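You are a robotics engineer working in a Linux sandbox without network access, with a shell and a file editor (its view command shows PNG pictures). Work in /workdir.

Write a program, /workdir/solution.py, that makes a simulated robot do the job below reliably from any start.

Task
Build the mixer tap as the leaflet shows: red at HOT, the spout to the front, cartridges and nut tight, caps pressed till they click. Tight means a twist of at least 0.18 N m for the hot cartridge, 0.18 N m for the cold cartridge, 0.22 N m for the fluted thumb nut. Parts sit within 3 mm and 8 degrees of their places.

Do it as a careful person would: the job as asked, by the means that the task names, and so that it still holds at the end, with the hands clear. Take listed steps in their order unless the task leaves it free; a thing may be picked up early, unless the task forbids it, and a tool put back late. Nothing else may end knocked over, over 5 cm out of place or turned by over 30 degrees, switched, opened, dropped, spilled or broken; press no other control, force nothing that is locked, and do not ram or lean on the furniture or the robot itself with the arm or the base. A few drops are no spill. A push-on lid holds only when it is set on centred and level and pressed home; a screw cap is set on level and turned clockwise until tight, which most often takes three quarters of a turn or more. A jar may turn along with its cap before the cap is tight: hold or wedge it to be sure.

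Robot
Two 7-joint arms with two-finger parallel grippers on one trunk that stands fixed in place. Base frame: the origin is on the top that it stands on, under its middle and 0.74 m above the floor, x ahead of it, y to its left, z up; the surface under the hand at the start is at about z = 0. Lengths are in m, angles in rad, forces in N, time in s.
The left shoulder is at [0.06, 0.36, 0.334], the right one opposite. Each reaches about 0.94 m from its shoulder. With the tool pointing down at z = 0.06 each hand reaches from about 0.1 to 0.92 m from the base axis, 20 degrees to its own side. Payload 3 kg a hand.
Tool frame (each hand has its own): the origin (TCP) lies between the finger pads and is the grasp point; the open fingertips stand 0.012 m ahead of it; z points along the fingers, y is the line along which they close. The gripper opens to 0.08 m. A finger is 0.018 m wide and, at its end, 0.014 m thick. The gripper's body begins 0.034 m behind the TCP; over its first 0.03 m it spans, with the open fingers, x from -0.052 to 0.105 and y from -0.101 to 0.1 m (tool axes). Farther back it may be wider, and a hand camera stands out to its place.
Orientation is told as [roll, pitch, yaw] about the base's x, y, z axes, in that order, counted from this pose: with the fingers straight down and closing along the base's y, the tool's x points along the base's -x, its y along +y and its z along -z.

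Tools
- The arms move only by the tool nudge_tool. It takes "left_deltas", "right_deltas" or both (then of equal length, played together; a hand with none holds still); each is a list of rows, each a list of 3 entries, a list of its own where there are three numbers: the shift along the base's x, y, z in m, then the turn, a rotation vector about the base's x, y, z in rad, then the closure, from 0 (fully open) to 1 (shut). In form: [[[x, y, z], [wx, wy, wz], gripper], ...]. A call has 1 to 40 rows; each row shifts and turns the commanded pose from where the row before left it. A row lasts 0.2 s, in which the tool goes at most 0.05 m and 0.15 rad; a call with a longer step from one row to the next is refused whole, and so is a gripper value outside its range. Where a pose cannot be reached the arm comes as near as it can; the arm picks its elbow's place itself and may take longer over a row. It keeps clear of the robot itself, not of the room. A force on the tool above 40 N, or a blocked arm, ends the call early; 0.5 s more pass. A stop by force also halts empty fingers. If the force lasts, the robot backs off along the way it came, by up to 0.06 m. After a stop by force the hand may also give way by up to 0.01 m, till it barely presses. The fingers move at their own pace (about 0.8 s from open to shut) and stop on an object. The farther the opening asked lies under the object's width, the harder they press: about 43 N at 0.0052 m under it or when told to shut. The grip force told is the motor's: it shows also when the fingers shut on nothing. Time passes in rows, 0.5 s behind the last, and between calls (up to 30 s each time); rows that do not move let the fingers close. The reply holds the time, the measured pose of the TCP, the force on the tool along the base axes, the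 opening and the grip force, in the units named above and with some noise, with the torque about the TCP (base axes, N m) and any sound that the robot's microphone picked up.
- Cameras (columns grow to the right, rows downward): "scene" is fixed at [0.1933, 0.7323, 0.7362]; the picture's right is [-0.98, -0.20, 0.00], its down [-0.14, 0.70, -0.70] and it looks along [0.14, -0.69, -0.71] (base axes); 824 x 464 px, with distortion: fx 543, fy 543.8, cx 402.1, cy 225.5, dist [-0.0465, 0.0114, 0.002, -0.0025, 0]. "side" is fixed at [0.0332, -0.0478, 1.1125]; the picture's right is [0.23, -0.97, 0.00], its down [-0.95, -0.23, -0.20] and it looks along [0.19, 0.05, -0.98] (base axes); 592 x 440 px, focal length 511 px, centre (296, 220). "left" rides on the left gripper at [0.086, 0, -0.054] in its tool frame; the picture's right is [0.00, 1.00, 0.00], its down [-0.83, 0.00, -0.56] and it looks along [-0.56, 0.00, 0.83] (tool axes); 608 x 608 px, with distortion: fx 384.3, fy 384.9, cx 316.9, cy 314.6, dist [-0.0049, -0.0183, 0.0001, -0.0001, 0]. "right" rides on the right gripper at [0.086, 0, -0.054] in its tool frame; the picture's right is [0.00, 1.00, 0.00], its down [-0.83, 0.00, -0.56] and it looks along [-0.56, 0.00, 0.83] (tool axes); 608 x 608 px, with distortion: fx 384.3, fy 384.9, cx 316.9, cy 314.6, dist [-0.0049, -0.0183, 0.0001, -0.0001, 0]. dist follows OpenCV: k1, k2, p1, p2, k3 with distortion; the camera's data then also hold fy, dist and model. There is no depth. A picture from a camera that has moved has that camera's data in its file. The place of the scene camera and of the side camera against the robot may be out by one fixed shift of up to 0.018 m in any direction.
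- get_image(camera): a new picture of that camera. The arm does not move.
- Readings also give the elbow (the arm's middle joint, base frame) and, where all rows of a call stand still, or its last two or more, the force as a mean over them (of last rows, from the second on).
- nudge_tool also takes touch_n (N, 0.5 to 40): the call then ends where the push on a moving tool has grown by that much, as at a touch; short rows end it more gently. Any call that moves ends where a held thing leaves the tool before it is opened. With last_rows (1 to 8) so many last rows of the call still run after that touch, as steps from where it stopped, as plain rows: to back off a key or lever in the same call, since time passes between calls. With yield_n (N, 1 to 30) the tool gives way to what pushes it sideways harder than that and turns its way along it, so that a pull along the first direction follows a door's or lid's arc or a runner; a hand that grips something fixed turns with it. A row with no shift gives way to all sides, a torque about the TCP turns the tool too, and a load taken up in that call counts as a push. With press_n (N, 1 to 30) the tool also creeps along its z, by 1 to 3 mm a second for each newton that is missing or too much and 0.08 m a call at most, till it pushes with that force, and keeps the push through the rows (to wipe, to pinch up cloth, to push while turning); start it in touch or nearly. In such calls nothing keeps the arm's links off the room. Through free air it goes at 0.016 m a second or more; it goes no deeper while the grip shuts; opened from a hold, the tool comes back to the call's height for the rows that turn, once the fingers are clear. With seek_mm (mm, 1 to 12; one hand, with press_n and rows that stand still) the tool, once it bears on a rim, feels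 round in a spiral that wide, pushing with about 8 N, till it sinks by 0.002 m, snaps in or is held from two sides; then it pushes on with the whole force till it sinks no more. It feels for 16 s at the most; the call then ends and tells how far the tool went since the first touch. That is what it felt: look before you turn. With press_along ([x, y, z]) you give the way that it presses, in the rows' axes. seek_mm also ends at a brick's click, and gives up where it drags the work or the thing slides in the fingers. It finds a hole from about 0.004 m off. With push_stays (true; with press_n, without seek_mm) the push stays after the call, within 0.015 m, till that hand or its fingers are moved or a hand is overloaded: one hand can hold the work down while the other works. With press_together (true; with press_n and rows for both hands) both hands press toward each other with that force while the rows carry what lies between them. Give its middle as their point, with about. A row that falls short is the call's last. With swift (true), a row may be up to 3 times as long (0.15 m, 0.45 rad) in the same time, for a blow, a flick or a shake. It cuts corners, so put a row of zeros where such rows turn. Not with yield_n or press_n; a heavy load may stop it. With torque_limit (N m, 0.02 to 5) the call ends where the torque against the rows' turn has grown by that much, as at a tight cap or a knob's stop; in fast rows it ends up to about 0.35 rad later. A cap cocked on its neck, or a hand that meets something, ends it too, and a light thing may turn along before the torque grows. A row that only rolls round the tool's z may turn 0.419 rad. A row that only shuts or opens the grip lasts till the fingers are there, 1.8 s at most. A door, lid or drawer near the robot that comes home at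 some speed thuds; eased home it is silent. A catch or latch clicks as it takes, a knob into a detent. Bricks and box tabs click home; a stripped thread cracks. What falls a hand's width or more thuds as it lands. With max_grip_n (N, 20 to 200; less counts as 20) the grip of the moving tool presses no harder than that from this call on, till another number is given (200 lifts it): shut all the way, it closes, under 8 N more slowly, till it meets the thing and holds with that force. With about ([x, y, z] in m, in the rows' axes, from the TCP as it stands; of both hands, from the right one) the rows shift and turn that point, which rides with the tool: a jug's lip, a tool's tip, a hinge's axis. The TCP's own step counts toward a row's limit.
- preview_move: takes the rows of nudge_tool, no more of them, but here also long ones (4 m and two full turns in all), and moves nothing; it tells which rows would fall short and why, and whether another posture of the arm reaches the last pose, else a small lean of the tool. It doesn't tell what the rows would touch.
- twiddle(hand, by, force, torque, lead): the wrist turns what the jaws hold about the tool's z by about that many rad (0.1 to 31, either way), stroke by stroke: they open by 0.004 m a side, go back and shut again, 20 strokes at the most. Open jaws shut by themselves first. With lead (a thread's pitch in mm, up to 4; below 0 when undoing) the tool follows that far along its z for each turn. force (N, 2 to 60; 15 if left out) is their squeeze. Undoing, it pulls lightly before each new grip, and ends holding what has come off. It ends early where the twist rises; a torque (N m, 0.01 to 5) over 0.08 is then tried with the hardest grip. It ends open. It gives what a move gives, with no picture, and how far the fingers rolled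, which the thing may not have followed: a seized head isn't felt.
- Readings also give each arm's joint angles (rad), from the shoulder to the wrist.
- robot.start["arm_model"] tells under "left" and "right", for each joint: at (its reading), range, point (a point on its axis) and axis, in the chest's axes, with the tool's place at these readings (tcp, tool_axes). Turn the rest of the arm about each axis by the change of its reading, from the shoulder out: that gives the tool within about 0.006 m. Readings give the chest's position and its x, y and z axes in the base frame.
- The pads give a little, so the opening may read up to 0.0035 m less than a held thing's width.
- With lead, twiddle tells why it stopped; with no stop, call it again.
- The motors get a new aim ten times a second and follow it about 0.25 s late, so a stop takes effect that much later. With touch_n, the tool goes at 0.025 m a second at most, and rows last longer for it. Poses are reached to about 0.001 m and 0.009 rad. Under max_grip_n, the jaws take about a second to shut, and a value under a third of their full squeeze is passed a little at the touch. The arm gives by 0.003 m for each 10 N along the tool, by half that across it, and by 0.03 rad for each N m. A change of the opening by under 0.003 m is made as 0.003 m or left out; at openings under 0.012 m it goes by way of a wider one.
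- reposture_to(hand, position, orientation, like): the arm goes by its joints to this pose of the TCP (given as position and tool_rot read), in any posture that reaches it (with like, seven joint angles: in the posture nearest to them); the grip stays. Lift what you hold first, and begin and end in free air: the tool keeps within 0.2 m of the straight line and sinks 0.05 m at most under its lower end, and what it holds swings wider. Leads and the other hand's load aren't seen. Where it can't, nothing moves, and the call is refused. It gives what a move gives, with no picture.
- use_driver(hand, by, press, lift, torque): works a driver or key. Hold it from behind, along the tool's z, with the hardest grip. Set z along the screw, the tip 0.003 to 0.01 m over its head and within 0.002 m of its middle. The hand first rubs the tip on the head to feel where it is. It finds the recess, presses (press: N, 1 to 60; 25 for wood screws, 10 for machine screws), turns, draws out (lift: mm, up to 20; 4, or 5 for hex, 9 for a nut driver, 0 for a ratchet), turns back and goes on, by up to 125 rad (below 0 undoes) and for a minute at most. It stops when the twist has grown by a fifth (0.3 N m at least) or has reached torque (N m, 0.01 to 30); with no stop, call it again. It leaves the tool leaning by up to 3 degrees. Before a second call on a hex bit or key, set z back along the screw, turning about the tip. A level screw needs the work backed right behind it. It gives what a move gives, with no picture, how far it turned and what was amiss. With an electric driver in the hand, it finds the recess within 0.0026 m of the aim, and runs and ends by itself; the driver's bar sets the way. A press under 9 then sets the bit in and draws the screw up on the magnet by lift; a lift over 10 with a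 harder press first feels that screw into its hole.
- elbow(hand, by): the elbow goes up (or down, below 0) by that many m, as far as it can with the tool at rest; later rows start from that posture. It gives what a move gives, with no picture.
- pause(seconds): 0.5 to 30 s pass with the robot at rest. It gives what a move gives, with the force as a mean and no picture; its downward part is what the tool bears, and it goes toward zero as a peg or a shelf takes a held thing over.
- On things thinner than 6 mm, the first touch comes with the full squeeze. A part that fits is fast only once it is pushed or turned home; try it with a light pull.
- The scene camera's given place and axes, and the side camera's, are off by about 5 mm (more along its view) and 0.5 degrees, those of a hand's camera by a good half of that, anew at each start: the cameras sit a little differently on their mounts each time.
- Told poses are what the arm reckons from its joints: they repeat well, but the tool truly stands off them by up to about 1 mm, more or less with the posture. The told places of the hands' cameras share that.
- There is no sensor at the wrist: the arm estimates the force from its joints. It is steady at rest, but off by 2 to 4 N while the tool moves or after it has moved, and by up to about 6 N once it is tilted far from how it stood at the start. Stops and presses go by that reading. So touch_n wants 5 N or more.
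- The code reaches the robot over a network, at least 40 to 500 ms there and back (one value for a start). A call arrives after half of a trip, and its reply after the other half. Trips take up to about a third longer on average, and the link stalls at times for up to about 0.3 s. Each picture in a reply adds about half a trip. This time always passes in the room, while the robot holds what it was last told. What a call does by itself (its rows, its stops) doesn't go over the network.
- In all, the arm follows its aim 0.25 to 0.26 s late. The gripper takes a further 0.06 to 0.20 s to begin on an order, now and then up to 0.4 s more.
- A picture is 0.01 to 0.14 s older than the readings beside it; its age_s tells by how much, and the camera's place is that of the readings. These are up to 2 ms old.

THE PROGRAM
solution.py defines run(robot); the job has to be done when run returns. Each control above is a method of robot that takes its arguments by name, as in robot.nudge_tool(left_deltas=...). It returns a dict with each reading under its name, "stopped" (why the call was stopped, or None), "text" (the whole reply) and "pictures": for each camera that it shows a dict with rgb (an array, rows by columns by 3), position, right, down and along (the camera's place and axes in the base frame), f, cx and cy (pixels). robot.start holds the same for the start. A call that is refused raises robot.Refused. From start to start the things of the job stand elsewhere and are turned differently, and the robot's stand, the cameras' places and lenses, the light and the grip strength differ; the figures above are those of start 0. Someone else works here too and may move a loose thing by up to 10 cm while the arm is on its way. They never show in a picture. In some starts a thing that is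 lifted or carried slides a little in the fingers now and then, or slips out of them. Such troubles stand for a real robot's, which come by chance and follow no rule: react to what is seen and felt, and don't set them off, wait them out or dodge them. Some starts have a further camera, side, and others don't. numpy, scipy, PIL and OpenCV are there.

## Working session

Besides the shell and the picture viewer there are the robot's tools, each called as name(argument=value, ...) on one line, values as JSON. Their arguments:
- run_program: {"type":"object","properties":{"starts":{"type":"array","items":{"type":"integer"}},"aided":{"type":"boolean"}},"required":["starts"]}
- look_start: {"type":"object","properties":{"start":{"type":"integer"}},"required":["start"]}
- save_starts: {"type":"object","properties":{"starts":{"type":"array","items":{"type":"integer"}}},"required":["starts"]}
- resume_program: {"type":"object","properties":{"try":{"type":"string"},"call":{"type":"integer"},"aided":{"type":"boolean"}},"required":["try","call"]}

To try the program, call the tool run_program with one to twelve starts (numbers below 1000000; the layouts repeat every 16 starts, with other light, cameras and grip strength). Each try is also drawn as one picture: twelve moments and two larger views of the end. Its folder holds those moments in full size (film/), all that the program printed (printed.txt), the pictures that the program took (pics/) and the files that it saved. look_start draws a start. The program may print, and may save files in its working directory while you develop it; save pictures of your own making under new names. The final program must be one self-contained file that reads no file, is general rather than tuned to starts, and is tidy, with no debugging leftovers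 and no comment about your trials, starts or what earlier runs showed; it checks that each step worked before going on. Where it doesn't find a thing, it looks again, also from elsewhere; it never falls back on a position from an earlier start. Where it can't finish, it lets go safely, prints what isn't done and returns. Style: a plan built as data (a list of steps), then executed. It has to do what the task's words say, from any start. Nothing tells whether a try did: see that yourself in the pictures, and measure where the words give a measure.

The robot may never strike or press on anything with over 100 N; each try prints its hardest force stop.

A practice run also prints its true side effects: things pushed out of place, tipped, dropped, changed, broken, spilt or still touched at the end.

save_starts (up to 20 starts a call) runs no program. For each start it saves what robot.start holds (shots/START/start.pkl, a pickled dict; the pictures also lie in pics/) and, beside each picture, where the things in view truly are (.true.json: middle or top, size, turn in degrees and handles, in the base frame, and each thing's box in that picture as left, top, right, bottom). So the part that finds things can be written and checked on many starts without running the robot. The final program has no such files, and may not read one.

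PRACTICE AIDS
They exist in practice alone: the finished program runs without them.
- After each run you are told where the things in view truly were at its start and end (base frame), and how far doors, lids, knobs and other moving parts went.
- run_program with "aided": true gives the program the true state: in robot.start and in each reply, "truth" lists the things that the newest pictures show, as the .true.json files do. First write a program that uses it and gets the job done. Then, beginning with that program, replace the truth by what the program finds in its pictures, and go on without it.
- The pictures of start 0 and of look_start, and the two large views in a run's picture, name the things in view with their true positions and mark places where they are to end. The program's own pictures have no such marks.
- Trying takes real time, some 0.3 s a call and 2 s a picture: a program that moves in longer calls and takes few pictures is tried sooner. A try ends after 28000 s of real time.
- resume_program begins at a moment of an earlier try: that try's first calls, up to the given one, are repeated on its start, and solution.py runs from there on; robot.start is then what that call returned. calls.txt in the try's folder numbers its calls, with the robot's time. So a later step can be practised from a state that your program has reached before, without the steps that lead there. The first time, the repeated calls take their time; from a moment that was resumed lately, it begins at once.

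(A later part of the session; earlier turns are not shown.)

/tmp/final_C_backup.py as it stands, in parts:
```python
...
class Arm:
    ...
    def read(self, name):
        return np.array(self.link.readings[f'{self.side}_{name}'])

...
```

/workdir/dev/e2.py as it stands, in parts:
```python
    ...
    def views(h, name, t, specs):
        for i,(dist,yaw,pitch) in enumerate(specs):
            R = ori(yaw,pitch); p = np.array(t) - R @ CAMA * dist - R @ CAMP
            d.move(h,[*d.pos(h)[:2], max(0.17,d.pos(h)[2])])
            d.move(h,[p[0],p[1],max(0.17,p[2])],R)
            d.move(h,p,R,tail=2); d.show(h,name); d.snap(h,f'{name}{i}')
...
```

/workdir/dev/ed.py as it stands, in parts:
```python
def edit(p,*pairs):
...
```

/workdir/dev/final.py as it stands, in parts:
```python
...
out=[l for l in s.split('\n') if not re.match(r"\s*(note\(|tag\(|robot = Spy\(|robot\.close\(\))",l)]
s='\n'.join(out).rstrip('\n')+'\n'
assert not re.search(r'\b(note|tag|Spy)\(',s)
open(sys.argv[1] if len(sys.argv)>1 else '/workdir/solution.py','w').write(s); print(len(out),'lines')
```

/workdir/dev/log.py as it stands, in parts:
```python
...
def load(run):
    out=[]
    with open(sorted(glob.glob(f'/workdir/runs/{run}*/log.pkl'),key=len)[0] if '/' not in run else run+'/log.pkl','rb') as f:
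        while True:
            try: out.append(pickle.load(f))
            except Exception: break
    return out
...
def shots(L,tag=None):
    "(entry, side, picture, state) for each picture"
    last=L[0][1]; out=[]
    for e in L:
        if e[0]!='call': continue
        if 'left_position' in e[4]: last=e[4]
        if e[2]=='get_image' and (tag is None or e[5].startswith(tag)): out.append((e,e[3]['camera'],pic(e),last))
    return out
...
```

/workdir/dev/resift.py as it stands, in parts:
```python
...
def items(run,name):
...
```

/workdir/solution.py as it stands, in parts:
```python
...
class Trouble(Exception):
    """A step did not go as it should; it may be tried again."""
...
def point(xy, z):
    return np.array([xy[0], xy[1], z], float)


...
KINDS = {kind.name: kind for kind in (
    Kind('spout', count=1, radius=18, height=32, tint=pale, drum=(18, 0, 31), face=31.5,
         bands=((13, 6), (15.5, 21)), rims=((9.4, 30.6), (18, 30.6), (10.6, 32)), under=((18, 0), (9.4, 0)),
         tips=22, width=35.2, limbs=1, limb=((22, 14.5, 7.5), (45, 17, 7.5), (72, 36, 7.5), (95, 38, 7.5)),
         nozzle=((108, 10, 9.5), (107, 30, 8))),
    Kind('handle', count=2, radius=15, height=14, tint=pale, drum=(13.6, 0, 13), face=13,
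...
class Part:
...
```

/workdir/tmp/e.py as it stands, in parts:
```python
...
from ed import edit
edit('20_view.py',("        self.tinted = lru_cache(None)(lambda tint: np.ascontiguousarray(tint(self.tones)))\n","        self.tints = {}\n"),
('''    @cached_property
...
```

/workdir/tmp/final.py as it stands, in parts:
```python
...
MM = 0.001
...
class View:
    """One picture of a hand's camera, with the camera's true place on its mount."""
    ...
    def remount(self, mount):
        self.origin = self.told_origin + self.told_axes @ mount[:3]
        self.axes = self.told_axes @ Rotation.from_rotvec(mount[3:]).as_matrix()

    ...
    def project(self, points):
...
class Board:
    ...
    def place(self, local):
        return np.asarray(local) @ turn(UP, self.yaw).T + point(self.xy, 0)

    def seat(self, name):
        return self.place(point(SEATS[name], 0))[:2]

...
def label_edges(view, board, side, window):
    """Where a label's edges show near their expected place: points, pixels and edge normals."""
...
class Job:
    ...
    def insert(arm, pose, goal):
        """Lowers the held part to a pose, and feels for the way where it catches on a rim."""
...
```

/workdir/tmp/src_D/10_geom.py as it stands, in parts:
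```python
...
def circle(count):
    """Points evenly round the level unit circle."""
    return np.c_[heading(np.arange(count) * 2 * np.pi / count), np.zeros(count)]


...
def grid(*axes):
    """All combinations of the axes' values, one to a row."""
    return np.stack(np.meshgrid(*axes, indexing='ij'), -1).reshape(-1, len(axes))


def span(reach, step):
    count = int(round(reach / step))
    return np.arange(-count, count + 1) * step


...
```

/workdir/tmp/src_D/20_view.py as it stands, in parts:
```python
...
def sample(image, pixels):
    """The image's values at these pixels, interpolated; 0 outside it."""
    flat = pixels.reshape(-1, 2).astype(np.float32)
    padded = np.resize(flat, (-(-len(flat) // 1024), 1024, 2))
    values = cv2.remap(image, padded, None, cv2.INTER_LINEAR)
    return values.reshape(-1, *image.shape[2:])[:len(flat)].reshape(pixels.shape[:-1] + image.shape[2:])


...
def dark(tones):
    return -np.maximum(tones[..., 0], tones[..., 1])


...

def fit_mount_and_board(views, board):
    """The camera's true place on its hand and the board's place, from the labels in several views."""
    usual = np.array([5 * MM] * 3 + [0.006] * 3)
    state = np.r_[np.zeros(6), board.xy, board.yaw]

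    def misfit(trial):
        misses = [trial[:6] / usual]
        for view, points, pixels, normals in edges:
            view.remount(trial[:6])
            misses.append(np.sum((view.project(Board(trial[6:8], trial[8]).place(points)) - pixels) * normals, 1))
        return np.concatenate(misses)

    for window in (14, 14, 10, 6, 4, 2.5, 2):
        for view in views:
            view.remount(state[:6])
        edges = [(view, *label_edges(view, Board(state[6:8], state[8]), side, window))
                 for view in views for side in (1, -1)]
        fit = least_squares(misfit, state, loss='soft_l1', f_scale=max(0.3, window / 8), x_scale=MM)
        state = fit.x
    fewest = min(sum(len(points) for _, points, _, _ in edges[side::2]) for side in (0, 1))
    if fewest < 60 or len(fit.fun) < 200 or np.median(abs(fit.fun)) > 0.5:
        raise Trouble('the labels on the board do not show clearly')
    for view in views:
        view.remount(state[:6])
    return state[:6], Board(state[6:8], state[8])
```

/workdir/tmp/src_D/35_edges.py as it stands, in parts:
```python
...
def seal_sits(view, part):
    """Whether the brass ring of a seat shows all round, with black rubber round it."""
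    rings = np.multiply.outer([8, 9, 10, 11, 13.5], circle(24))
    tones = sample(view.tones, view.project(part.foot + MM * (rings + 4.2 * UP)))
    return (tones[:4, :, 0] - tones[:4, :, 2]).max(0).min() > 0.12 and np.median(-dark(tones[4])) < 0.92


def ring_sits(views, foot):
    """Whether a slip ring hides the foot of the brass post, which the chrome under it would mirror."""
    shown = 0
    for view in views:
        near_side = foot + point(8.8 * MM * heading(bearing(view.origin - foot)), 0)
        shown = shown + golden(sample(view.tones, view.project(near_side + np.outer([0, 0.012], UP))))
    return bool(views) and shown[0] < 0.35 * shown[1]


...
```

```bash
cd /workdir && cat src/75_steps.py src/80_plan.py; cat tmp/q59.py; echo ------; cat tmp/q55.py; echo ------; cat tmp/q57.py; echo -----; cat tmp/q52.py
```

```text
# ---------------------------------------------------------------- the steps

@dataclass(frozen=True)
class Survey:
    def __str__(self):
        return 'find the board and the parts'

    def do(self, job):
        job.room.settle_round(job.find_board())
        views = job.survey()
        job.search()
        job.first_views = [] if job.missing() else views


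@dataclass(frozen=True)
class Fit:
    """Takes a part and sets it on a seat. Heights are those of its foot, in mm."""
    part: str
    seat: str
    entry: float
    caught: float
    home: float
    push: float = 0
    yaw: float = 0

    def __str__(self):
        return f'set the {self.part} on the {self.seat} seat'

    def do(self, job):
        kind = KINDS[self.part]
        count = kind.limbs or 18
        yaws = job.room.board.yaw + self.yaw + np.arange(count) * 2 * np.pi / count
        heights = self.entry * MM, self.caught * MM, self.home * MM
        goal = Goal(lambda arm: arm.board.seat(self.seat), *heights, yaws, self.push)
        part = job.fallen_home(kind, self.seat, goal) or job.deliver(job.fetch(kind, goal), goal)
        job.room.fitted[self.seat, self.home] = part
        tag(job, 'done ' + kind.name); job.arms[0].look()
        job.arms[0].leave()


@dataclass(frozen=True)
class Centre:
    """Pinches a seal together with its seat from two sides, so that it cannot stay caught on the seat's rim."""
    seat: str
    tips: float     # the height of the fingertips

    def __str__(self):
        return f'centre the seal on the {self.seat} seat'

    def do(self, job):
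        seal = job.topmost()
        for yaw in job.room.board.yaw + np.radians([45, 135]):
            job.arms[0].leave()
            way = job.stand_over(lambda arm: point(arm.board.seat(self.seat), self.tips * MM + FINGERTIPS),
                                 [yaw, yaw + np.pi], 46 * MM, job.stack(self.seat))
            arm = way.arm
            arm.glide(way.pose.moved(0.03 * UP), 0.02)
            if job.reach(arm, way.pose):
                arm.set_opening(0.0, seal.kind.grip)
                note(job, 'pinch', arm.read('width'))
                arm.set_opening(float(arm.read('width')) + 0.015)
            arm.glide(way.pose.moved(0.045 * UP), 0.02)
        tag(job, 'centred')
        sits = seal_sits(job.arms[0].look(), seal)
        job.arms[0].leave()
        if not sits:
            job.unseat('the seal does not sit as it should')


@dataclass(frozen=True)
class Tighten:
    """Screws the topmost part of a seat down until it is tight."""
    seat: str
    grip: float     # the height of the grasp point over the part's foot
    home: float
    pitch: float
    torque: float
    squeeze: float

    def __str__(self):
        return f'tighten the part on the {self.seat} seat'

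    @staticmethod
    def awkwardness(way):
        """The cost of a folded elbow, and of a wrist that has too little room for half a turn."""
        kinematics = way.arm.chain
        clockwise = -np.sign(kinematics.forward(way.joints)[3][6, 2])
        off_centre = way.joints[6] + clockwise * np.pi / 2 - (kinematics.low[6] + kinematics.high[6]) / 2
        return 5 * max(0, way.joints[3] - 2.6) + abs(off_centre)

    def screw(self, job, part, by):
        """Turns the part on by an angle, or off by one below 0. True where the twist rose to the torque."""
        count = part.kind.flats or 12
        way = job.stand_over(lambda arm: point(arm.board.seat(self.seat), part.foot[2] + self.grip * MM),
                             part.yaw + np.arange(count) * 2 * np.pi / count, (2 * part.kind.radius + 12) * MM,
                             job.stack(self.seat), self.awkwardness)
        arm = way.arm
        tag(job, 'tighten')
        job.refused.append(way)
        arm.glide(way.pose.moved(0.03 * UP), 0.02)
        if not job.reach(arm, way.pose):
            raise Trouble(f'the hand does not come down round the {part.kind.name}')
        force, torque, lead = (self.squeeze, self.torque, self.pitch) if by > 0 else (60, 3 * self.torque, -self.pitch)
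        reply = arm.move('twiddle', hand=arm.side, by=by, force=force, torque=torque, lead=lead)
        arm.take_measured_pose()
        arm.opening = float(arm.read('width'))
        rolled = np.copysign(float(re.search(r'fingers rolled: (\S+)', reply['text'])[1]), by)
        part.foot[2] = max(self.home * MM, part.foot[2] - rolled / (2 * np.pi) * self.pitch * MM)
        note(job, 'twiddle', part.kind.name, rolled, part.foot[2], reply['stopped'])
        if arm.opening < way.opening - 5 * MM:
            arm.set_opening(way.opening)
        if 'passed its limit' in reply['text']:
            raise Trouble(f'the hand was stopped while turning the {part.kind.name}')
        job.refused.pop()
        arm.leave()
        return 'rose to the torque' in reply['text']

    def do(self, job):
        part, jams = job.topmost(), 0
        top = (self.home + part.kind.height) * MM
        for _ in range(20):
            if jams < 2 and self.screw(job, part, 3 * np.pi):
                height = job.touch_top(self.seat, top + 0.014, top - 3 * MM, 0.0)
                job.arms[0].leave()
                note(job, 'gauge', part.kind.name, height and height - top)
                part.foot[2] = (height or top) - part.kind.height * MM
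                if height and height < top + 1.8 * MM:
                    return
                jams += 1
        self.screw(job, part, -9.5 * np.pi)
        job.unseat(f'the {part.kind.name} does not come tight')


@dataclass(frozen=True)
class Press:
    """Presses the topmost part of a seat home with the fingertips."""
    seat: str
    opening: float
    home: float
    slack: float    # how far over its home it may end
    click: bool = False

    def __str__(self):
        return f'press the part on the {self.seat} seat home'

    def do(self, job):
        part = job.topmost()
        reach = (part.kind.height + 12) * MM
        way = job.stand_over(lambda arm: point(arm.board.seat(self.seat), self.home * MM + reach),
                             job.room.board.yaw + np.arange(8) * np.pi / 4, self.opening * MM, job.stack(self.seat))
        arm = way.arm
        tag(job, 'press ' + part.kind.name)
        arm.glide(way.pose.moved(0.02 * UP), 0.02)
        job.link.sounds.clear()
        arm.feel(way.pose.moved(0.5 * MM * UP), step=1.5 * MM)
        for force in (10, 17, 24, 30, 36):
            arm.push(force)
            over = arm.read('position')[2] - way.pose.at[2]
            clicked = self.click and any('snap' in sound or 'click' in sound for sound in job.link.sounds)
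            note(job, 'press', part.kind.name, self.home * MM + over, list(job.link.sounds), force)
            home = clicked or (abs(over) < self.slack * MM and force >= (30 if self.click else 24))
            if home:
                break
        arm.ease_off()
        arm.leave()
        if not home:
            job.unseat(f'the {part.kind.name} does not go home')
        part.foot[2] = self.home * MM


@dataclass(frozen=True)
class Swivel:
    """Turns the spout on its post until it points by some degrees to the left of the front."""
    offset: float
    slack: float    # how far off it may be at first; a degree more after each turn

    def __str__(self):
        return 'turn the spout to the front'

    def do(self, job):
        for more in range(4):
            if abs(job.sight_spout() - self.offset) < self.slack + more:
                return
            job.swivel(job.room.board.yaw + np.pi + np.radians(self.offset))
        raise Trouble('the spout does not turn to the front')


@dataclass(frozen=True)
class Sight:
    """Checks that the spout points to the front under the tight nut, and slackens the nut where it does not."""
    nut: Tighten
    slack: float    # how many degrees off it may be at first; half a degree more after each try

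    def __str__(self):
        return 'check that the spout has stayed at the front'

    def do(self, job):
        if abs(job.sight_spout()) > self.slack + 0.5 * job.troubles[self]:
            with suppress(Trouble):
                self.nut.screw(job, job.topmost(), -np.pi)
            raise Askew('the spout has turned along with the nut')


# ---------------------------------------------------------------- the plan

SIDES = ('hot', 'cold')
TIGHTEN_NUT = Tighten('middle', grip=15.5, home=82, pitch=1.25, torque=0.38, squeeze=40)
PLAN = [
    Survey(),
    *(Fit('flange', seat, entry=50.4, caught=29, home=24) for seat in SIDES),
    *(step for seat in SIDES for step in (
        Fit('seal', seat, entry=50.4, caught=48.8, home=46),
        Centre(seat, tips=42))),
    *(step for seat in SIDES for step in (
        Fit(f'{seat} cartridge', seat, entry=51, caught=48.5, home=45),
        Tighten(seat, grip=27, home=41, pitch=1.5, torque=0.32, squeeze=20))),
    *(Fit('bell', seat, entry=97.7, caught=39, home=34) for seat in SIDES),
    *(Fit('bush', seat, entry=97.7, caught=84, home=77) for seat in SIDES),
    *(step for seat in SIDES for step in (
        Fit('handle', seat, entry=97.7, caught=94, home=85, push=14),
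        Press(seat, opening=13, home=77.4, slack=1))),
    *(step for seat, colour in zip(SIDES, ('red', 'blue')) for step in (
        Fit(f'{colour} cap', seat, entry=97.7, caught=95, home=93, push=10),
        Press(seat, opening=0, home=91.7, slack=0.6, click=True))),
    Fit('slip ring', 'middle', entry=93.6, caught=72, home=40),
    Fit('spout', 'middle', entry=93.6, caught=52, home=45, yaw=np.pi + np.radians(3.5)),
    Fit('slip ring', 'middle', entry=93.6, caught=81.5, home=77),
    Fit('nut', 'middle', entry=93.6, caught=91.7, home=88.9),
    Swivel(offset=2.7, slack=2),  # tightening the nut drags the spout back by about as much
    TIGHTEN_NUT,
    Sight(TIGHTEN_NUT, slack=2.5)]
BACK_TO = {Unseated: Fit, Askew: Swivel}  # the kind of step from which the plan is taken up again
TRIES = 8


def run(robot):
    robot = Spy(robot)
    job = Job(robot)
    number = 0
    while number < len(PLAN) and max(job.troubles.values(), default=0) < TRIES:
        step = PLAN[number]
        note(job, 'step', str(step))
        try:
            job.recover()
            step.do(job)
            job.refused.clear()
            number += 1
        except Trouble as trouble:
            print(f'While trying to {step}: {trouble}.')
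            note(job, 'trouble', str(step), str(trouble))
            job.troubles[step] += trouble.weight
            if type(trouble) in BACK_TO:
                number = max(earlier for earlier in range(number) if isinstance(PLAN[earlier], BACK_TO[type(trouble)]))
    job.finish()
    print(f'Not done: {"; ".join(map(str, PLAN[number:]))}.' if number < len(PLAN) else 'The tap is built.')
    robot.close()
import sys,pickle,numpy as np,cv2; sys.path.insert(0,'/workdir'); sys.path.insert(0,'/workdir/dev')
import solution as S
from data import *
from scipy.optimize import least_squares
from scipy.spatial.transform import Rotation as Ro
np.set_printoptions(suppress=True,linewidth=200)
L=load('072_start151'); st0=L[0][1]
ch=S.Chain(st0['arm_model']['left'],np.array(st0['chest position']),st0['chest axes'])
b=S.Board(np.array([0.37,-0.03]),0.0); obs=[]; test=[]
for e,side,p,st in shots(L):
    if side!='left': continue
    v=S.View(p,np.zeros(6),st['left_width']); v.q=np.array(st['left_joint angles']); v.o0,v.a0=v.told_origin.copy(),v.told_axes.copy()
    if e[5]=='cal':
        for s in (1,-1):
            pts,px,n=S.label_edges(v,b,s,14); r=np.sum((px-v.project(b.place(pts)))*n,1)
            f=least_squares(lambda d:n@d-r,np.zeros(2),loss='soft_l1',f_scale=0.3)
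            c=np.multiply(S.LABEL_AT,[1,s,1])[None]; obs.append((v,c,v.project(b.place(c))[0]+f.x))
    if e[1]==185: tv=v
def setq(v,m,dq):
    p0,A0,_,_=ch.forward(v.q); p1,A1,_,_=ch.forward(v.q+dq); R=A1@A0.T
    v.told_origin=p1+R@(v.o0-p0); v.told_axes=R@v.a0; v.remount(m); return p1-p0,Ro.from_matrix(R).as_rotvec()
def ring(v):
    best=(-9,None); rings=np.multiply.outer([10,13],S.circle(24))
    for d in S.grid(np.arange(-6,6,.25),np.arange(-6,6,.25),[0]):
        t=S.sample(v.tones,v.project(np.array([.37,-.108,.046])+S.MM*(rings+4.2*S.UP+d))); g=t[...,0]-t[...,2]
        s=g[0].mean()-t[1,:,0].mean()
        if s>best[0]: best=(s,d[:2])
    return best[1]
for sq,spx in ((1e-6,0.2),(1e-6,2),(0.001,0.2),(0.003,0.2),(0.01,0.2)):
    def mis(t):
        o=[t[:6]/[.002,.002,.003,.004,.004,.004],t[9:]/sq]
        for v,c,px in obs: setq(v,t[:6],t[9:]); o.append((v.project(S.Board(t[6:8],t[8]).place(c))[0]-px)/spx)
        return np.concatenate(o)
    f=least_squares(mis,np.r_[np.zeros(6),b.xy,0,np.zeros(7)],x_scale=0.001); t=f.x
    d=setq(tv,t[:6],t[9:])
    print(sq,spx,(t*1000).round(1),'rms',(f.fun[13:].std()*spx).round(2),'tcp err',(d[0]*1000).round(1),(d[1]*1000).round(1),'ring seen off truth',ring(tv))
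------
import sys,pickle,numpy as np,cv2; sys.path.insert(0,'/workdir')
import solution as S
R=[r for r in pickle.load(open('tmp/cal.pkl','rb')) if r[0]=='072_start151' and r[1]=='left'][0]
V=[S.View({**p,'rgb':cv2.imdecode(p['rgb'],1)},np.zeros(6),w) for p,w in R[2]]
b=S.Board(*R[3]); m,b2=S.fit_mount_and_board(V,b); print((m*1000).round(1),b2)
ims=[]
for mount,board,win in ((np.zeros(6),b,14),(m,b2,6)):
  for side in (1,-1):
    row=[]
    for v in V:
        v.remount(mount); pts,px,n=S.label_edges(v,board,side,win)
        res=np.sum((v.project(board.place(pts))-px)*n,1)
        print(len(pts), np.round(np.median(abs(res)),1) if len(pts) else '-', end=' | ')
        o=v.project(board.place(S.label_outline(side)[0])); c=o.mean(0)
        A=np.array([[1.6,0,80-1.6*c[0]],[0,1.6,80-1.6*c[1]]]); im=cv2.warpAffine(v.rgb[:,:,::-1].copy(),A,(160,160))
        for q in o: cv2.circle(im,tuple((A@np.r_[q,1]).round().astype(int)),0,(0,255,0),-1)
        for q in px: cv2.circle(im,tuple((A@np.r_[q,1]).round().astype(int)),1,(0,255,255),-1)
        row.append(im)
    print(); ims.append(np.hstack(row))
cv2.imwrite('tmp/cal.png',np.vstack(ims))
------
import sys,pickle,numpy as np,cv2; sys.path.insert(0,'/workdir')
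import solution as S
from multiprocessing import Pool
ALL=pickle.load(open('tmp/cal.pkl','rb'))
def one(i):
    R=ALL[i]
    V=[S.View({**p,'rgb':cv2.imdecode(p['rgb'],1)},R[4],w) for p,w in R[2]]; b2=S.Board(*R[5]); out=[]
    for v in V:
        res=[]
        for side in (1,-1):
            pts,px,n=S.label_edges(v,b2,side,8); res+=list(np.sum((v.project(b2.place(pts))-px)*n,1))
        out.append(round(float(np.median(np.abs(res))),1) if res else 0)
    C=[l.split() for l in open(f'runs/{R[0]}/calls.txt')]; C=[(float(c[1]),c[3]) for c in C if len(c)>3 and c[0].isdigit()]
    lat=np.median([b[0]-a[0] for a,b in zip(C,C[1:]) if b[1]=='get_image'])
    p=R[2][0][0]
    return (round(float(np.mean(out)),2),R[0],R[1],out,round(float(lat),2),round(float(np.mean([p['age_s'] for p,_ in R[2]])),3),round(float(p['f'])),np.round(p.get('dist',[0]),3).tolist(),p.get('model'),V[0].rgb.shape[:2])
with Pool(6) as P: O=sorted(P.map(one,range(len(ALL))))
print(np.percentile([o[0] for o in O],[10,50,90]))
for o in O[:3]+O[-10:]: print(*o)
print(sorted((o[4],o[0]) for o in O)[:24])
-----
import sys,glob,os,pickle; sys.path.insert(0,'/workdir/dev'); sys.path.insert(0,'/workdir')
from data import *
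import solution as S, cv2
from multiprocessing import Pool
def one(run):
    L=load(run); M={}; out=[]; B={}
    step=None
    for e in L[1:]:
        if e[0]=='note' and e[1]=='mount': M[e[2]]=e[3]; B[e[2]]=e[4]
    steps={}
    for e in L[1:]:
        if e[0]=='note' and e[1]=='step': step=e[2]
        if e[0]=='call': steps[e[1]]=step
    for e,side,p,st in shots(L):
        if e[5]=='centred' and side in M and steps[e[1]] and steps[e[1]].startswith('centre'):
            v=S.View(p,M[side],st[side+'_width'])
            b=S.Board(*B[side]); seat='hot' if 'hot' in steps[e[1]] else 'cold'
            part=S.Part(S.KINDS['seal'],S.point(b.seat(seat),0.046))
            rings=np.multiply.outer([8,9,10,11,13.5],S.circle(24))
            t=S.sample(v.tones,v.project(part.foot+S.MM*(rings+4.2*S.UP)))
            br=(t[:4,:,0]-t[:4,:,2]).max(0)
            c=v.project(part.foot[None]+0.004*S.UP)[0].astype(int)
            crop=cv2.resize(p['rgb'][c[1]-60:c[1]+60,c[0]-60:c[0]+60,::-1],(240,240))
            out.append((run,e[1],side,round(float(br.min()),2),round(float(np.median(br)),2),round(float(np.median(-S.dark(t[4]))),2),round(float(np.median(t[:4,:,0].max(0))),2),crop))
    return out
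runs=[os.path.basename(d) for d in sorted(glob.glob('/workdir/runs/0[4567]*')) if os.path.exists(d+'/log.pkl') and int(os.path.basename(d)[:3])>=47]
with Pool(6) as P: R=sum(P.map(one,runs),[])
pickle.dump(R,open('tmp/seals.pkl','wb'))
print(len(R))
a=sorted(R,key=lambda r:r[3])[:14]; b=sorted(R,key=lambda r:-r[5])[:10]
for r in a+b: print(*r[:7])
ims=[r[7].copy() for r in a+b]
for im,r in zip(ims,a+b): cv2.putText(im,f'{r[0][:3]}/{r[0][9:]} {r[3]} {r[5]}',(2,14),0,0.5,(0,255,0),1)
cv2.imwrite('tmp/seals.png',cv2.resize(np.vstack([np.hstack(ims[i:i+6]) for i in range(0,24,6)]),None,fx=0.8,fy=0.8))
```

```bash
cd /workdir && cat dev/mk.sh && cat dev/final.py && bash dev/mk.sh && cat > tmp/q60.py <<'EOF'
import sys,pickle,numpy as np,cv2; sys.path.insert(0,'/workdir')
import solution as S
from solution import *
from multiprocessing import Pool
ALL=pickle.load(open('tmp/cal.pkl','rb'))
def fit(views,board,usual,sway):
    state=np.r_[np.zeros(6),board.xy,board.yaw,np.zeros(6*len(views))]
    def mount_all(t):
        for view,own in zip(views,t[9:].reshape(-1,6)): view.remount(t[:6]+own*sway)
    def misfit(t):
        mount_all(t)
        misses=[t[:6]/usual,t[9:]]
        for view,points,pixels,normals in edges:
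            misses.append(np.sum((view.project(Board(t[6:8],t[8]).place(points))-pixels)*normals,1))
        return np.concatenate(misses)
    for window in (14,14,10,6,4,2.5,2):
        mount_all(state)
        edges=[(view,*label_edges(view,Board(state[6:8],state[8]),side,window)) for view in views for side in (1,-1)]
        f=least_squares(misfit,state,loss='soft_l1',f_scale=max(FS,window/8),x_scale=np.r_[[MM]*9,[1]*(len(state)-9)])
        state=f.x
    return state[:6],Board(state[6:8],state[8]),np.median(abs(f.fun)),len(f.fun)
VAR={'old':None,
 'a':([2,2,3,4,4,4],[.3,.3,.3,1,1,1],0.3),
 'b':([2,2,3,4,4,4],[.3,.3,.3,1,1,1],2),
 'c':([3,3,3,5,5,5],[.5,.5,.5,2,2,2],2),
 'd':([3,3,3,5,5,5],[.2,.2,.2,2,2,2],2),
 'e':([3,3,3,5,5,5],[.3,.3,.3,.5,.5,.5],2),
}
def one(i):
    global FS
    R=ALL[i]; out={}
    V=[S.View({**p,'rgb':cv2.imdecode(p['rgb'],1)},np.zeros(6),w) for p,w in R[2]]
    true=Board(*R[3])
    for k,v in VAR.items():
        if v is None: m,b=R[4],Board(*R[5]); r=n=0
        else:
            FS=v[2]; m,b,r,n=fit(V,true,np.array(v[0])*1e-3,np.array(v[1])*1e-3)
        out[k]=(max(norm(b.seat(s)-true.seat(s)) for s in ('hot','cold','middle'))*1000,r,n,*(m*1000))
    return out
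print(ALL[0][0],ALL[0][1],ALL[0][3],ALL[0][5])
with Pool(6) as P: O=P.map(one,range(len(ALL)))
np.set_printoptions(suppress=True,linewidth=200,precision=2)
j=[i for i,r in enumerate(ALL) if r[0]=='072_start151' and r[1]=='left'][0]
for k in VAR:
    A=np.array([o[k] for o in O]); print(k,np.percentile(A[:,0],[50,90,97,100]),'res',A[:,1].max().round(2),'n',A[:,2].min(),'std',A[:,3:].std(0),'151',A[j])
EOF
nproc; time OMP_NUM_THREADS=1 python tmp/q60.py
```

```text
#!/bin/bash
cd /workdir; cat src/00_head.py dev/spy.py $(ls src/*.py | tail -n +2) > solution.py; python -m py_compile solution.py && wc -l solution.py
import glob,re,sys
s=''.join(open(f).read() for f in sorted(glob.glob('/workdir/src/*.py')))
out=[l for l in s.split('\n') if not re.match(r"\s*(note\(|tag\(|robot = Spy\(|robot\.close\(\))",l)]
s='\n'.join(out).rstrip('\n')+'\n'
assert not re.search(r'\b(note|tag|Spy)\(',s)
open(sys.argv[1] if len(sys.argv)>1 else '/workdir/solution.py','w').write(s); print(len(out),'lines')
2679 solution.py
2
040_start16 left [array([ 0.37017308, -0.03008023]), np.float64(0.00010482746875897402)] [array([ 0.37017308, -0.03008023]), np.float64(0.00010482746875897402)]
old [0.02 0.88 1.25 2.55] res 0.0 n 0.0 std [1.95 1.72 3.09 3.51 3.63 4.11] 151 [  2.55   0.     0.     4.95  -1.05   4.92  -0.71 -20.25 -22.15]
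a [0.28 0.84 1.18 1.72] res 0.23 n 426.0 std [1.9  1.66 3.07 3.02 2.76 2.76] 151 [  0.54   0.22 513.     1.7   -1.45   4.88  -2.26   0.38  -2.56]
b [0.32 0.9  1.2  1.76] res 0.25 n 426.0 std [1.86 1.63 3.06 2.77 2.56 2.42] 151 [  1.11   0.25 513.     1.02  -1.63   4.88  -3.02   1.13  -9.43]
c [0.42 0.92 1.21 1.74] res 0.24 n 426.0 std [1.9  1.62 3.05 2.67 2.43 1.9 ] 151 [  0.9    0.24 513.     0.97  -1.45   4.77  -2.42   0.6   -7.26]
d [0.39 0.93 1.2  1.69] res 0.25 n 426.0 std [1.91 1.64 3.06 2.77 2.55 2.28] 151 [  0.81   0.23 513.     1.13  -1.7    4.76  -3.28   0.54  -8.35]
e [0.29 0.9  1.19 1.72] res 0.27 n 426.0 std [1.91 1.69 3.06 3.08 2.81 3.  ] 151 [  1.18   0.27 513.     1.02  -1.71   4.96  -3.21   1.67 -10.4 ]
real	7m15.208s
user	14m21.938s
sys	0m1.038s
```

```bash
cd /workdir && python - <<'EOF'
import pickle,numpy as np
A=pickle.load(open('tmp/cal.pkl','rb'))
for r in A[:40:2]: print(r[0],r[1],np.round(r[3][0],4),round(r[3][1],4),np.round(r[5][0],4))
EOF
cat dev/ed.py; grep -n "seal_sits" src/*.py
```

```text
040_start16 left [ 0.3702 -0.0301] 0.0001 [ 0.3702 -0.0301]
040_start18 right [ 0.3691 -0.0301] -0.0026 [ 0.3691 -0.0301]
040_start19 left [0.3694 0.0703] 0.0016 [0.3694 0.0703]
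040_start20 right [ 0.3693 -0.0288] 0.0055 [ 0.3693 -0.0288]
040_start21 left [0.3689 0.1703] -0.0008 [0.3689 0.1703]
040_start22 right [ 0.3693 -0.2301] 0.002 [ 0.3693 -0.2301]
040_start23 right [ 0.369 -0.03 ] -0.0017 [ 0.369 -0.03 ]
040_start24 left [0.3692 0.1197] -0.0016 [0.3692 0.1197]
040_start26 right [ 0.3697 -0.0303] -0.0015 [ 0.3697 -0.0303]
040_start27 right [ 0.3687 -0.1301] 0.0009 [ 0.3687 -0.1301]
040_start28 left [0.3697 0.27  ] -0.0004 [0.3697 0.27  ]
040_start31 left [0.3683 0.0712] 0.0043 [0.3683 0.0712]
041_start1 left [0.3193 0.0698] 0.0002 [0.3193 0.0698]
041_start13 right [ 0.3693 -0.1299] -0.0013 [ 0.3693 -0.1299]
041_start14 right [ 0.3685 -0.1299] -0.0012 [ 0.3685 -0.1299]
041_start22 right [ 0.3691 -0.2302] -0.0002 [ 0.3691 -0.2302]
041_start28 left [0.3698 0.27  ] 0.0009 [0.3698 0.27  ]
041_start3 left [0.3689 0.07  ] -0.0008 [0.3689 0.07  ]
041_start5 left [0.3687 0.1698] -0.0028 [0.3687 0.1698]
041_start9 left [0.3692 0.0699] 0.0008 [0.3692 0.0699]
def edit(p,*pairs):
    s=open('/workdir/src/'+p).read()
    for a,b in pairs:
        if isinstance(a,tuple):
            i=s.index(a[0]); j=s.index(a[1],i) if a[1] else len(s); s=s[:i]+b+s[j:]
        else:
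            assert s.count(a)==1,(p,a,s.count(a)); s=s.replace(a,b)
    open('/workdir/src/'+p,'w').write(s)
src/35_edges.py:54:def seal_sits(view, part):
src/75_steps.py:64:        sits = seal_sits(job.arms[0].look(), seal)
```

```bash
cd /workdir && python - <<'EOF'
import sys; sys.path.insert(0,'dev')
from ed import edit
edit('20_view.py',(('def fit_mount_and_board',''),'''def fit_mount_and_board(views, board):
    """The camera's true place on its hand and the board's place, from the labels in several views."""
    usual = np.array([2 * MM, 2 * MM, 3 * MM] + [0.004] * 3)  # by how much a mount may be out
    sway = np.array([0.3 * MM] * 3 + [0.001] * 3)             # and by how much more each posture of the arm
    state = np.r_[board.xy / MM, board.yaw / 0.01, np.zeros(6 + 6 * len(views))]

    def adopt(trial):
        for view, own in zip(views, trial[9:].reshape(-1, 6)):
            view.remount(trial[3:9] * usual + own * sway)
        return Board(trial[:2] * MM, trial[2] * 0.01)

    def misfit(trial):
        placed = adopt(trial)
        return np.concatenate([trial[3:]] + [np.sum((view.project(placed.place(points)) - pixels) * normals, 1)
                                             for view, points, pixels, normals in edges])

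    for window in (14, 14, 10, 6, 4, 2.5, 2):
        board = adopt(state)
        edges = [(view, *label_edges(view, board, side, window)) for view in views for side in (1, -1)]
        fit = least_squares(misfit, state, loss='soft_l1', f_scale=max(0.3, window / 8))
        state = fit.x
    counts = [sum(len(points) for _, points, _, _ in edges[side::2]) for side in (0, 1)]
    if min(counts) < 60 or sum(counts) < 200 or np.median(abs(fit.fun)) > 0.5:
        raise Trouble('the labels on the board do not show clearly')
    return state[3:9] * usual, adopt(state)

'''))
edit('35_edges.py',(('def seal_sits','def ring_sits'),'''def seal_sits(view, part):
    """Whether the brass ring of a seat shows all round, with black rubber round it."""
    rings = np.multiply.outer([8, 9, 10, 11, 13.5], circle(24))
    middles = grid(span(3, 1), span(3, 1), [4.2])
    tones = sample(view.tones, view.project(part.foot + MM * (middles[:, None, None] + rings)))
    brass = (tones[:, :4, :, 0] - tones[:, :4, :, 2]).max(1).min(1)
    return bool(np.any((brass > 0.12) & (np.median(-dark(tones[:, 4]), 1) < 0.92)))


'''))
EOF
tail -c 300 src/20_view.py | cat -A | tail -5; head -3 src/30_parts.py; grep -n "def span" -A5 src/10_geom.py; grep -n "def grid" -A5 src/10_geom.py
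bash dev/mk.sh
cat > tmp/q61.py <<'EOF'
import sys,pickle,numpy as np,cv2,time; sys.path.insert(0,'/workdir')
import solution as S
from solution import *
from multiprocessing import Pool
ALL=pickle.load(open('tmp/cal.pkl','rb'))
def one(i):
    R=ALL[i]; out={}
    V=[S.View({**p,'rgb':cv2.imdecode(p['rgb'],1)},np.zeros(6),w) for p,w in R[2]]
    true=Board(np.round(R[3][0],2)-[0.0007,0],0.0)
    rng=np.random.default_rng(i)
    t=time.process_time()
    res={'old':(R[4],Board(*R[5])),'new':fit_mount_and_board(V,Board(true.xy+rng.normal(0,0.003,2),rng.normal(0,0.02)))}
    for k,(m,b) in res.items():
        out[k]=(max(norm(b.seat(s)-true.seat(s)) for s in ('hot','cold','middle'))*1000,*((b.xy-true.xy)*1000),b.yaw*1000,time.process_time()-t)
    return out
with Pool(2) as P: O=P.map(one,range(len(ALL)))
np.set_printoptions(suppress=True,linewidth=200,precision=2)
j=[i for i,r in enumerate(ALL) if r[0]=='072_start151' and r[1]=='left'][0]
for k in ('old','new'):
    A=np.array([o[k] for o in O]); print(k,np.percentile(A[:,0],[50,90,97,99,100]),'mean',A[:,1:].mean(0),'std',A[:,1:].std(0),'151',A[j])
EOF
time OMP_NUM_THREADS=1 python tmp/q61.py
```

```text
    counts = [sum(len(points) for _, points, _, _ in edges[side::2]) for side in (0, 1)]$
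    if min(counts) < 60 or sum(counts) < 200 or np.median(abs(fit.fun)) > 0.5:$
        raise Trouble('the labels on the board do not show clearly')$
    return state[3:9] * usual, adopt(state)$
$
# ---------------------------------------------------------------- the parts

@dataclass(frozen=True, eq=False)
48:def span(reach, step):
49-    count = int(round(reach / step))
50-    return np.arange(-count, count + 1) * step
51-
52-
53-def attitude(yaw, lean=0.0):
43:def grid(*axes):
44-    """All combinations of the axes' values, one to a row."""
45-    return np.stack(np.meshgrid(*axes, indexing='ij'), -1).reshape(-1, len(axes))
46-
47-
48-def span(reach, step):
2680 solution.py
old [0.57 1.01 1.31 1.62 1.76] mean [-0.28 -0.05 -0.41  1.26] std [0.38 0.38 2.24 0.17] 151 [ 1.67  0.38  0.73 14.36  1.26]
new [0.62 1.01 1.28 1.43 1.49] mean [-0.33 -0.06 -0.43  1.26] std [0.38 0.35 1.81 0.17] 151 [ 0.62  0.   -0.46 -5.26  1.26]
real	1m43.853s
user	3m18.331s
sys	0m1.331s
```

```bash
cd /workdir && for f in src/*.py; do echo $f $(tail -c 3 $f | xxd -p); done; echo >> src/20_view.py; bash dev/mk.sh; cat > tmp/q62.py <<'EOF'
import sys,glob,os,pickle; sys.path.insert(0,'/workdir/dev'); sys.path.insert(0,'/workdir')
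from data import *
import solution as S, cv2
from multiprocessing import Pool
def old(view, part):
    rings = np.multiply.outer([8, 9, 10, 11, 13.5], S.circle(24))
    tones = S.sample(view.tones, view.project(part.foot + S.MM * (rings + 4.2 * S.UP)))
    return (tones[:4, :, 0] - tones[:4, :, 2]).max(0).min() > 0.12 and np.median(-S.dark(tones[4])) < 0.92
def one(run):
    L=load(run); M={}; out=[]; B={}
    step=None
    for e in L[1:]:
        if e[0]=='note' and e[1]=='mount': M[e[2]]=e[3]; B[e[2]]=e[4]
    steps={}
    for e in L[1:]:
        if e[0]=='note' and e[1]=='step': step=e[2]
        if e[0]=='call': steps[e[1]]=step
    for e,side,p,st in shots(L):
        if side in M and steps[e[1]] and ((e[5]=='centred' and steps[e[1]].startswith('centre')) or e[5]=='done flange'):
            v=S.View(p,M[side],st[side+'_width'])
            b=S.Board(*B[side]); seat='hot' if 'hot' in steps[e[1]] else 'cold'
            part=S.Part(S.KINDS['seal'],S.point(b.seat(seat),0.046))
            out.append((run,e[1],e[5],bool(old(v,part)),S.seal_sits(v,part)))
    return out
runs=[os.path.basename(d) for d in sorted(glob.glob('/workdir/runs/0[4567]*')) if os.path.exists(d+'/log.pkl') and int(os.path.basename(d)[:3])>=47]
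with Pool(2) as P: R=sum(P.map(one,runs),[])
from collections import Counter
print(Counter(r[2:] for r in R))
for r in R:
    if r[2]=='centred' and not (r[3] and r[4]) or r[2]!='centred' and (r[3] or r[4]): print(r)
EOF
time OMP_NUM_THREADS=1 python tmp/q62.py | head -70
```

```text
src/00_head.py
src/10_geom.py
src/20_view.py
src/30_parts.py
src/35_edges.py
src/37_fallen.py
src/40_room.py
src/45_sift.py
src/50_arm.py
src/60_grasp.py
src/70_job.py
src/75_steps.py
src/80_plan.py
2681 solution.py
Counter({('centred', True, True): 116, ('done flange', False, False): 100, ('done flange', False, True): 8, ('done flange', True, True): 8, ('centred', False, True): 8})
('047_start50', 75, 'done flange', False, True)
('047_start53', 112, 'done flange', True, True)
('053_start58', 77, 'done flange', True, True)
('053_start58', 94, 'done flange', True, True)
('053_start62', 58, 'done flange', False, True)
('060_start114', 77, 'done flange', False, True)
('060_start118', 69, 'done flange', False, True)
('060_start122', 59, 'done flange', False, True)
('060_start122', 75, 'done flange', True, True)
('063_start73', 99, 'done flange', False, True)
('070_start137', 75, 'done flange', False, True)
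('070_start142', 58, 'done flange', False, True)
('072_start149', 77, 'done flange', True, True)
('072_start151', 185, 'centred', False, True)
('072_start151', 225, 'centred', False, True)
('072_start151', 264, 'centred', False, True)
('072_start151', 303, 'centred', False, True)
('072_start151', 342, 'centred', False, True)
('072_start151', 381, 'centred', False, True)
('072_start151', 420, 'centred', False, True)
('072_start151', 481, 'centred', False, True)
('072_start154', 76, 'done flange', True, True)
('072_start154', 94, 'done flange', True, True)
('072_start158', 59, 'done flange', True, True)bash: xxd: command not found
bash: xxd: command not found
bash: xxd: command not found
bash: xxd: command not found
bash: xxd: command not found
bash: xxd: command not found
bash: xxd: command not found
bash: xxd: command not found
bash: xxd: command not found
bash: xxd: command not found
bash: xxd: command not found
bash: xxd: command not found
bash: xxd: command not found

real	0m14.549s
user	0m24.013s
sys	0m3.349s
```

```bash
cd /workdir && python - <<'EOF'
s=open('tmp/q62.py').read()
s=s.replace("def one(run):","""def stats(view,part):
    rings = np.multiply.outer([8, 9, 10, 11, 13.5], S.circle(24))
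    middles = S.grid(S.span(3, 1), S.span(3, 1), [4.2])
    tones = S.sample(view.tones, view.project(part.foot + S.MM * (middles[:, None, None] + rings)))
    brass = (tones[:, :4, :, 0] - tones[:, :4, :, 2]).max(1).min(1)
    ok=brass>0.12
    if not ok.any(): return [9]*4
    return np.percentile(-S.dark(tones[ok, 4]),[50,75,90,100],axis=1).min(1)
def one(run):""").replace("bool(old(v,part)),S.seal_sits(v,part)","stats(v,part)")
s=s[:s.index('from collections')]+"""
np.set_printoptions(suppress=True,precision=2)
for k in ('centred','done flange'):
    A=np.array([r[3] for r in R if r[2]==k]); print(k); print(np.percentile(A,[0,5,10,50,90,95,100],axis=0).T)
"""
open('tmp/q63.py','w').write(s)
EOF
OMP_NUM_THREADS=1 python tmp/q63.py
```

```text
centred
[[0.33 0.43 0.45 0.51 0.61 0.61 0.64]
 [0.46 0.52 0.54 0.61 0.69 0.7  0.72]
 [0.51 0.57 0.59 0.65 0.74 0.75 0.79]
 [0.54 0.6  0.62 0.67 0.76 0.78 0.83]]
done flange
[[0.73 0.76 0.87 1.11 1.27 1.32 9.  ]
 [0.81 0.85 0.94 1.18 1.43 1.73 9.  ]
 [0.85 0.91 0.99 1.26 1.55 1.85 9.  ]
 [0.92 0.99 1.04 1.29 1.77 1.85 9.  ]]
```

```bash
cd /workdir && python - <<'EOF'
import sys; sys.path.insert(0,'dev')
from ed import edit
edit('35_edges.py',("(np.median(-dark(tones[:, 4]), 1) < 0.92)","(dark(tones[:, 4]).min(1) > -0.98)"))
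EOF
bash dev/mk.sh; OMP_NUM_THREADS=1 python tmp/q62.py | head -1
python dev/final.py; awk 'length>120' solution.py | wc -l; python -m pyflakes solution.py 2>&1 | head; python -m pycodestyle --max-line-length=120 solution.py 2>&1 | head; python - <<'EOF'
import re,ast
s=open('/workdir/solution.py').read()
L=s.split('\n')
for i,l in enumerate(L):
    if l.startswith('# -----') or (re.match(r'(def|class|@)',l) and not L[i-1].startswith('@') and not L[i-2].startswith('# ----')):
        if not (L[i-1]=='' and L[i-2]=='' and L[i-3]!=''): print('blank',i,l)
from collections import Counter
c=Counter(re.findall(r'[A-Za-z_]\w*',s))
t=ast.parse(s)
for n in ast.walk(t):
    names=[]
    if isinstance(n,(ast.FunctionDef,ast.ClassDef)): names=[n.name]
    if isinstance(n,ast.Name) and isinstance(n.ctx,ast.Store): names=[n.id]
    if isinstance(n,ast.alias): names=[n.asname or n.name]
    for x in names:
        if c[x]<2 and not x.startswith('_'): print('unused',x)
EOF
cp solution.py tmp/final_E.py; rm -rf tmp/src_E; cp -r src tmp/src_E
```

```text
2681 solution.py
Counter({('centred', True, True): 116, ('done flange', False, False): 108, ('centred', False, True): 8, ('done flange', True, True): 5, ('done flange', True, False): 3})
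2624 lines
0
python3.13: No module named pyflakes
python3.13: No module named pycodestyle
```

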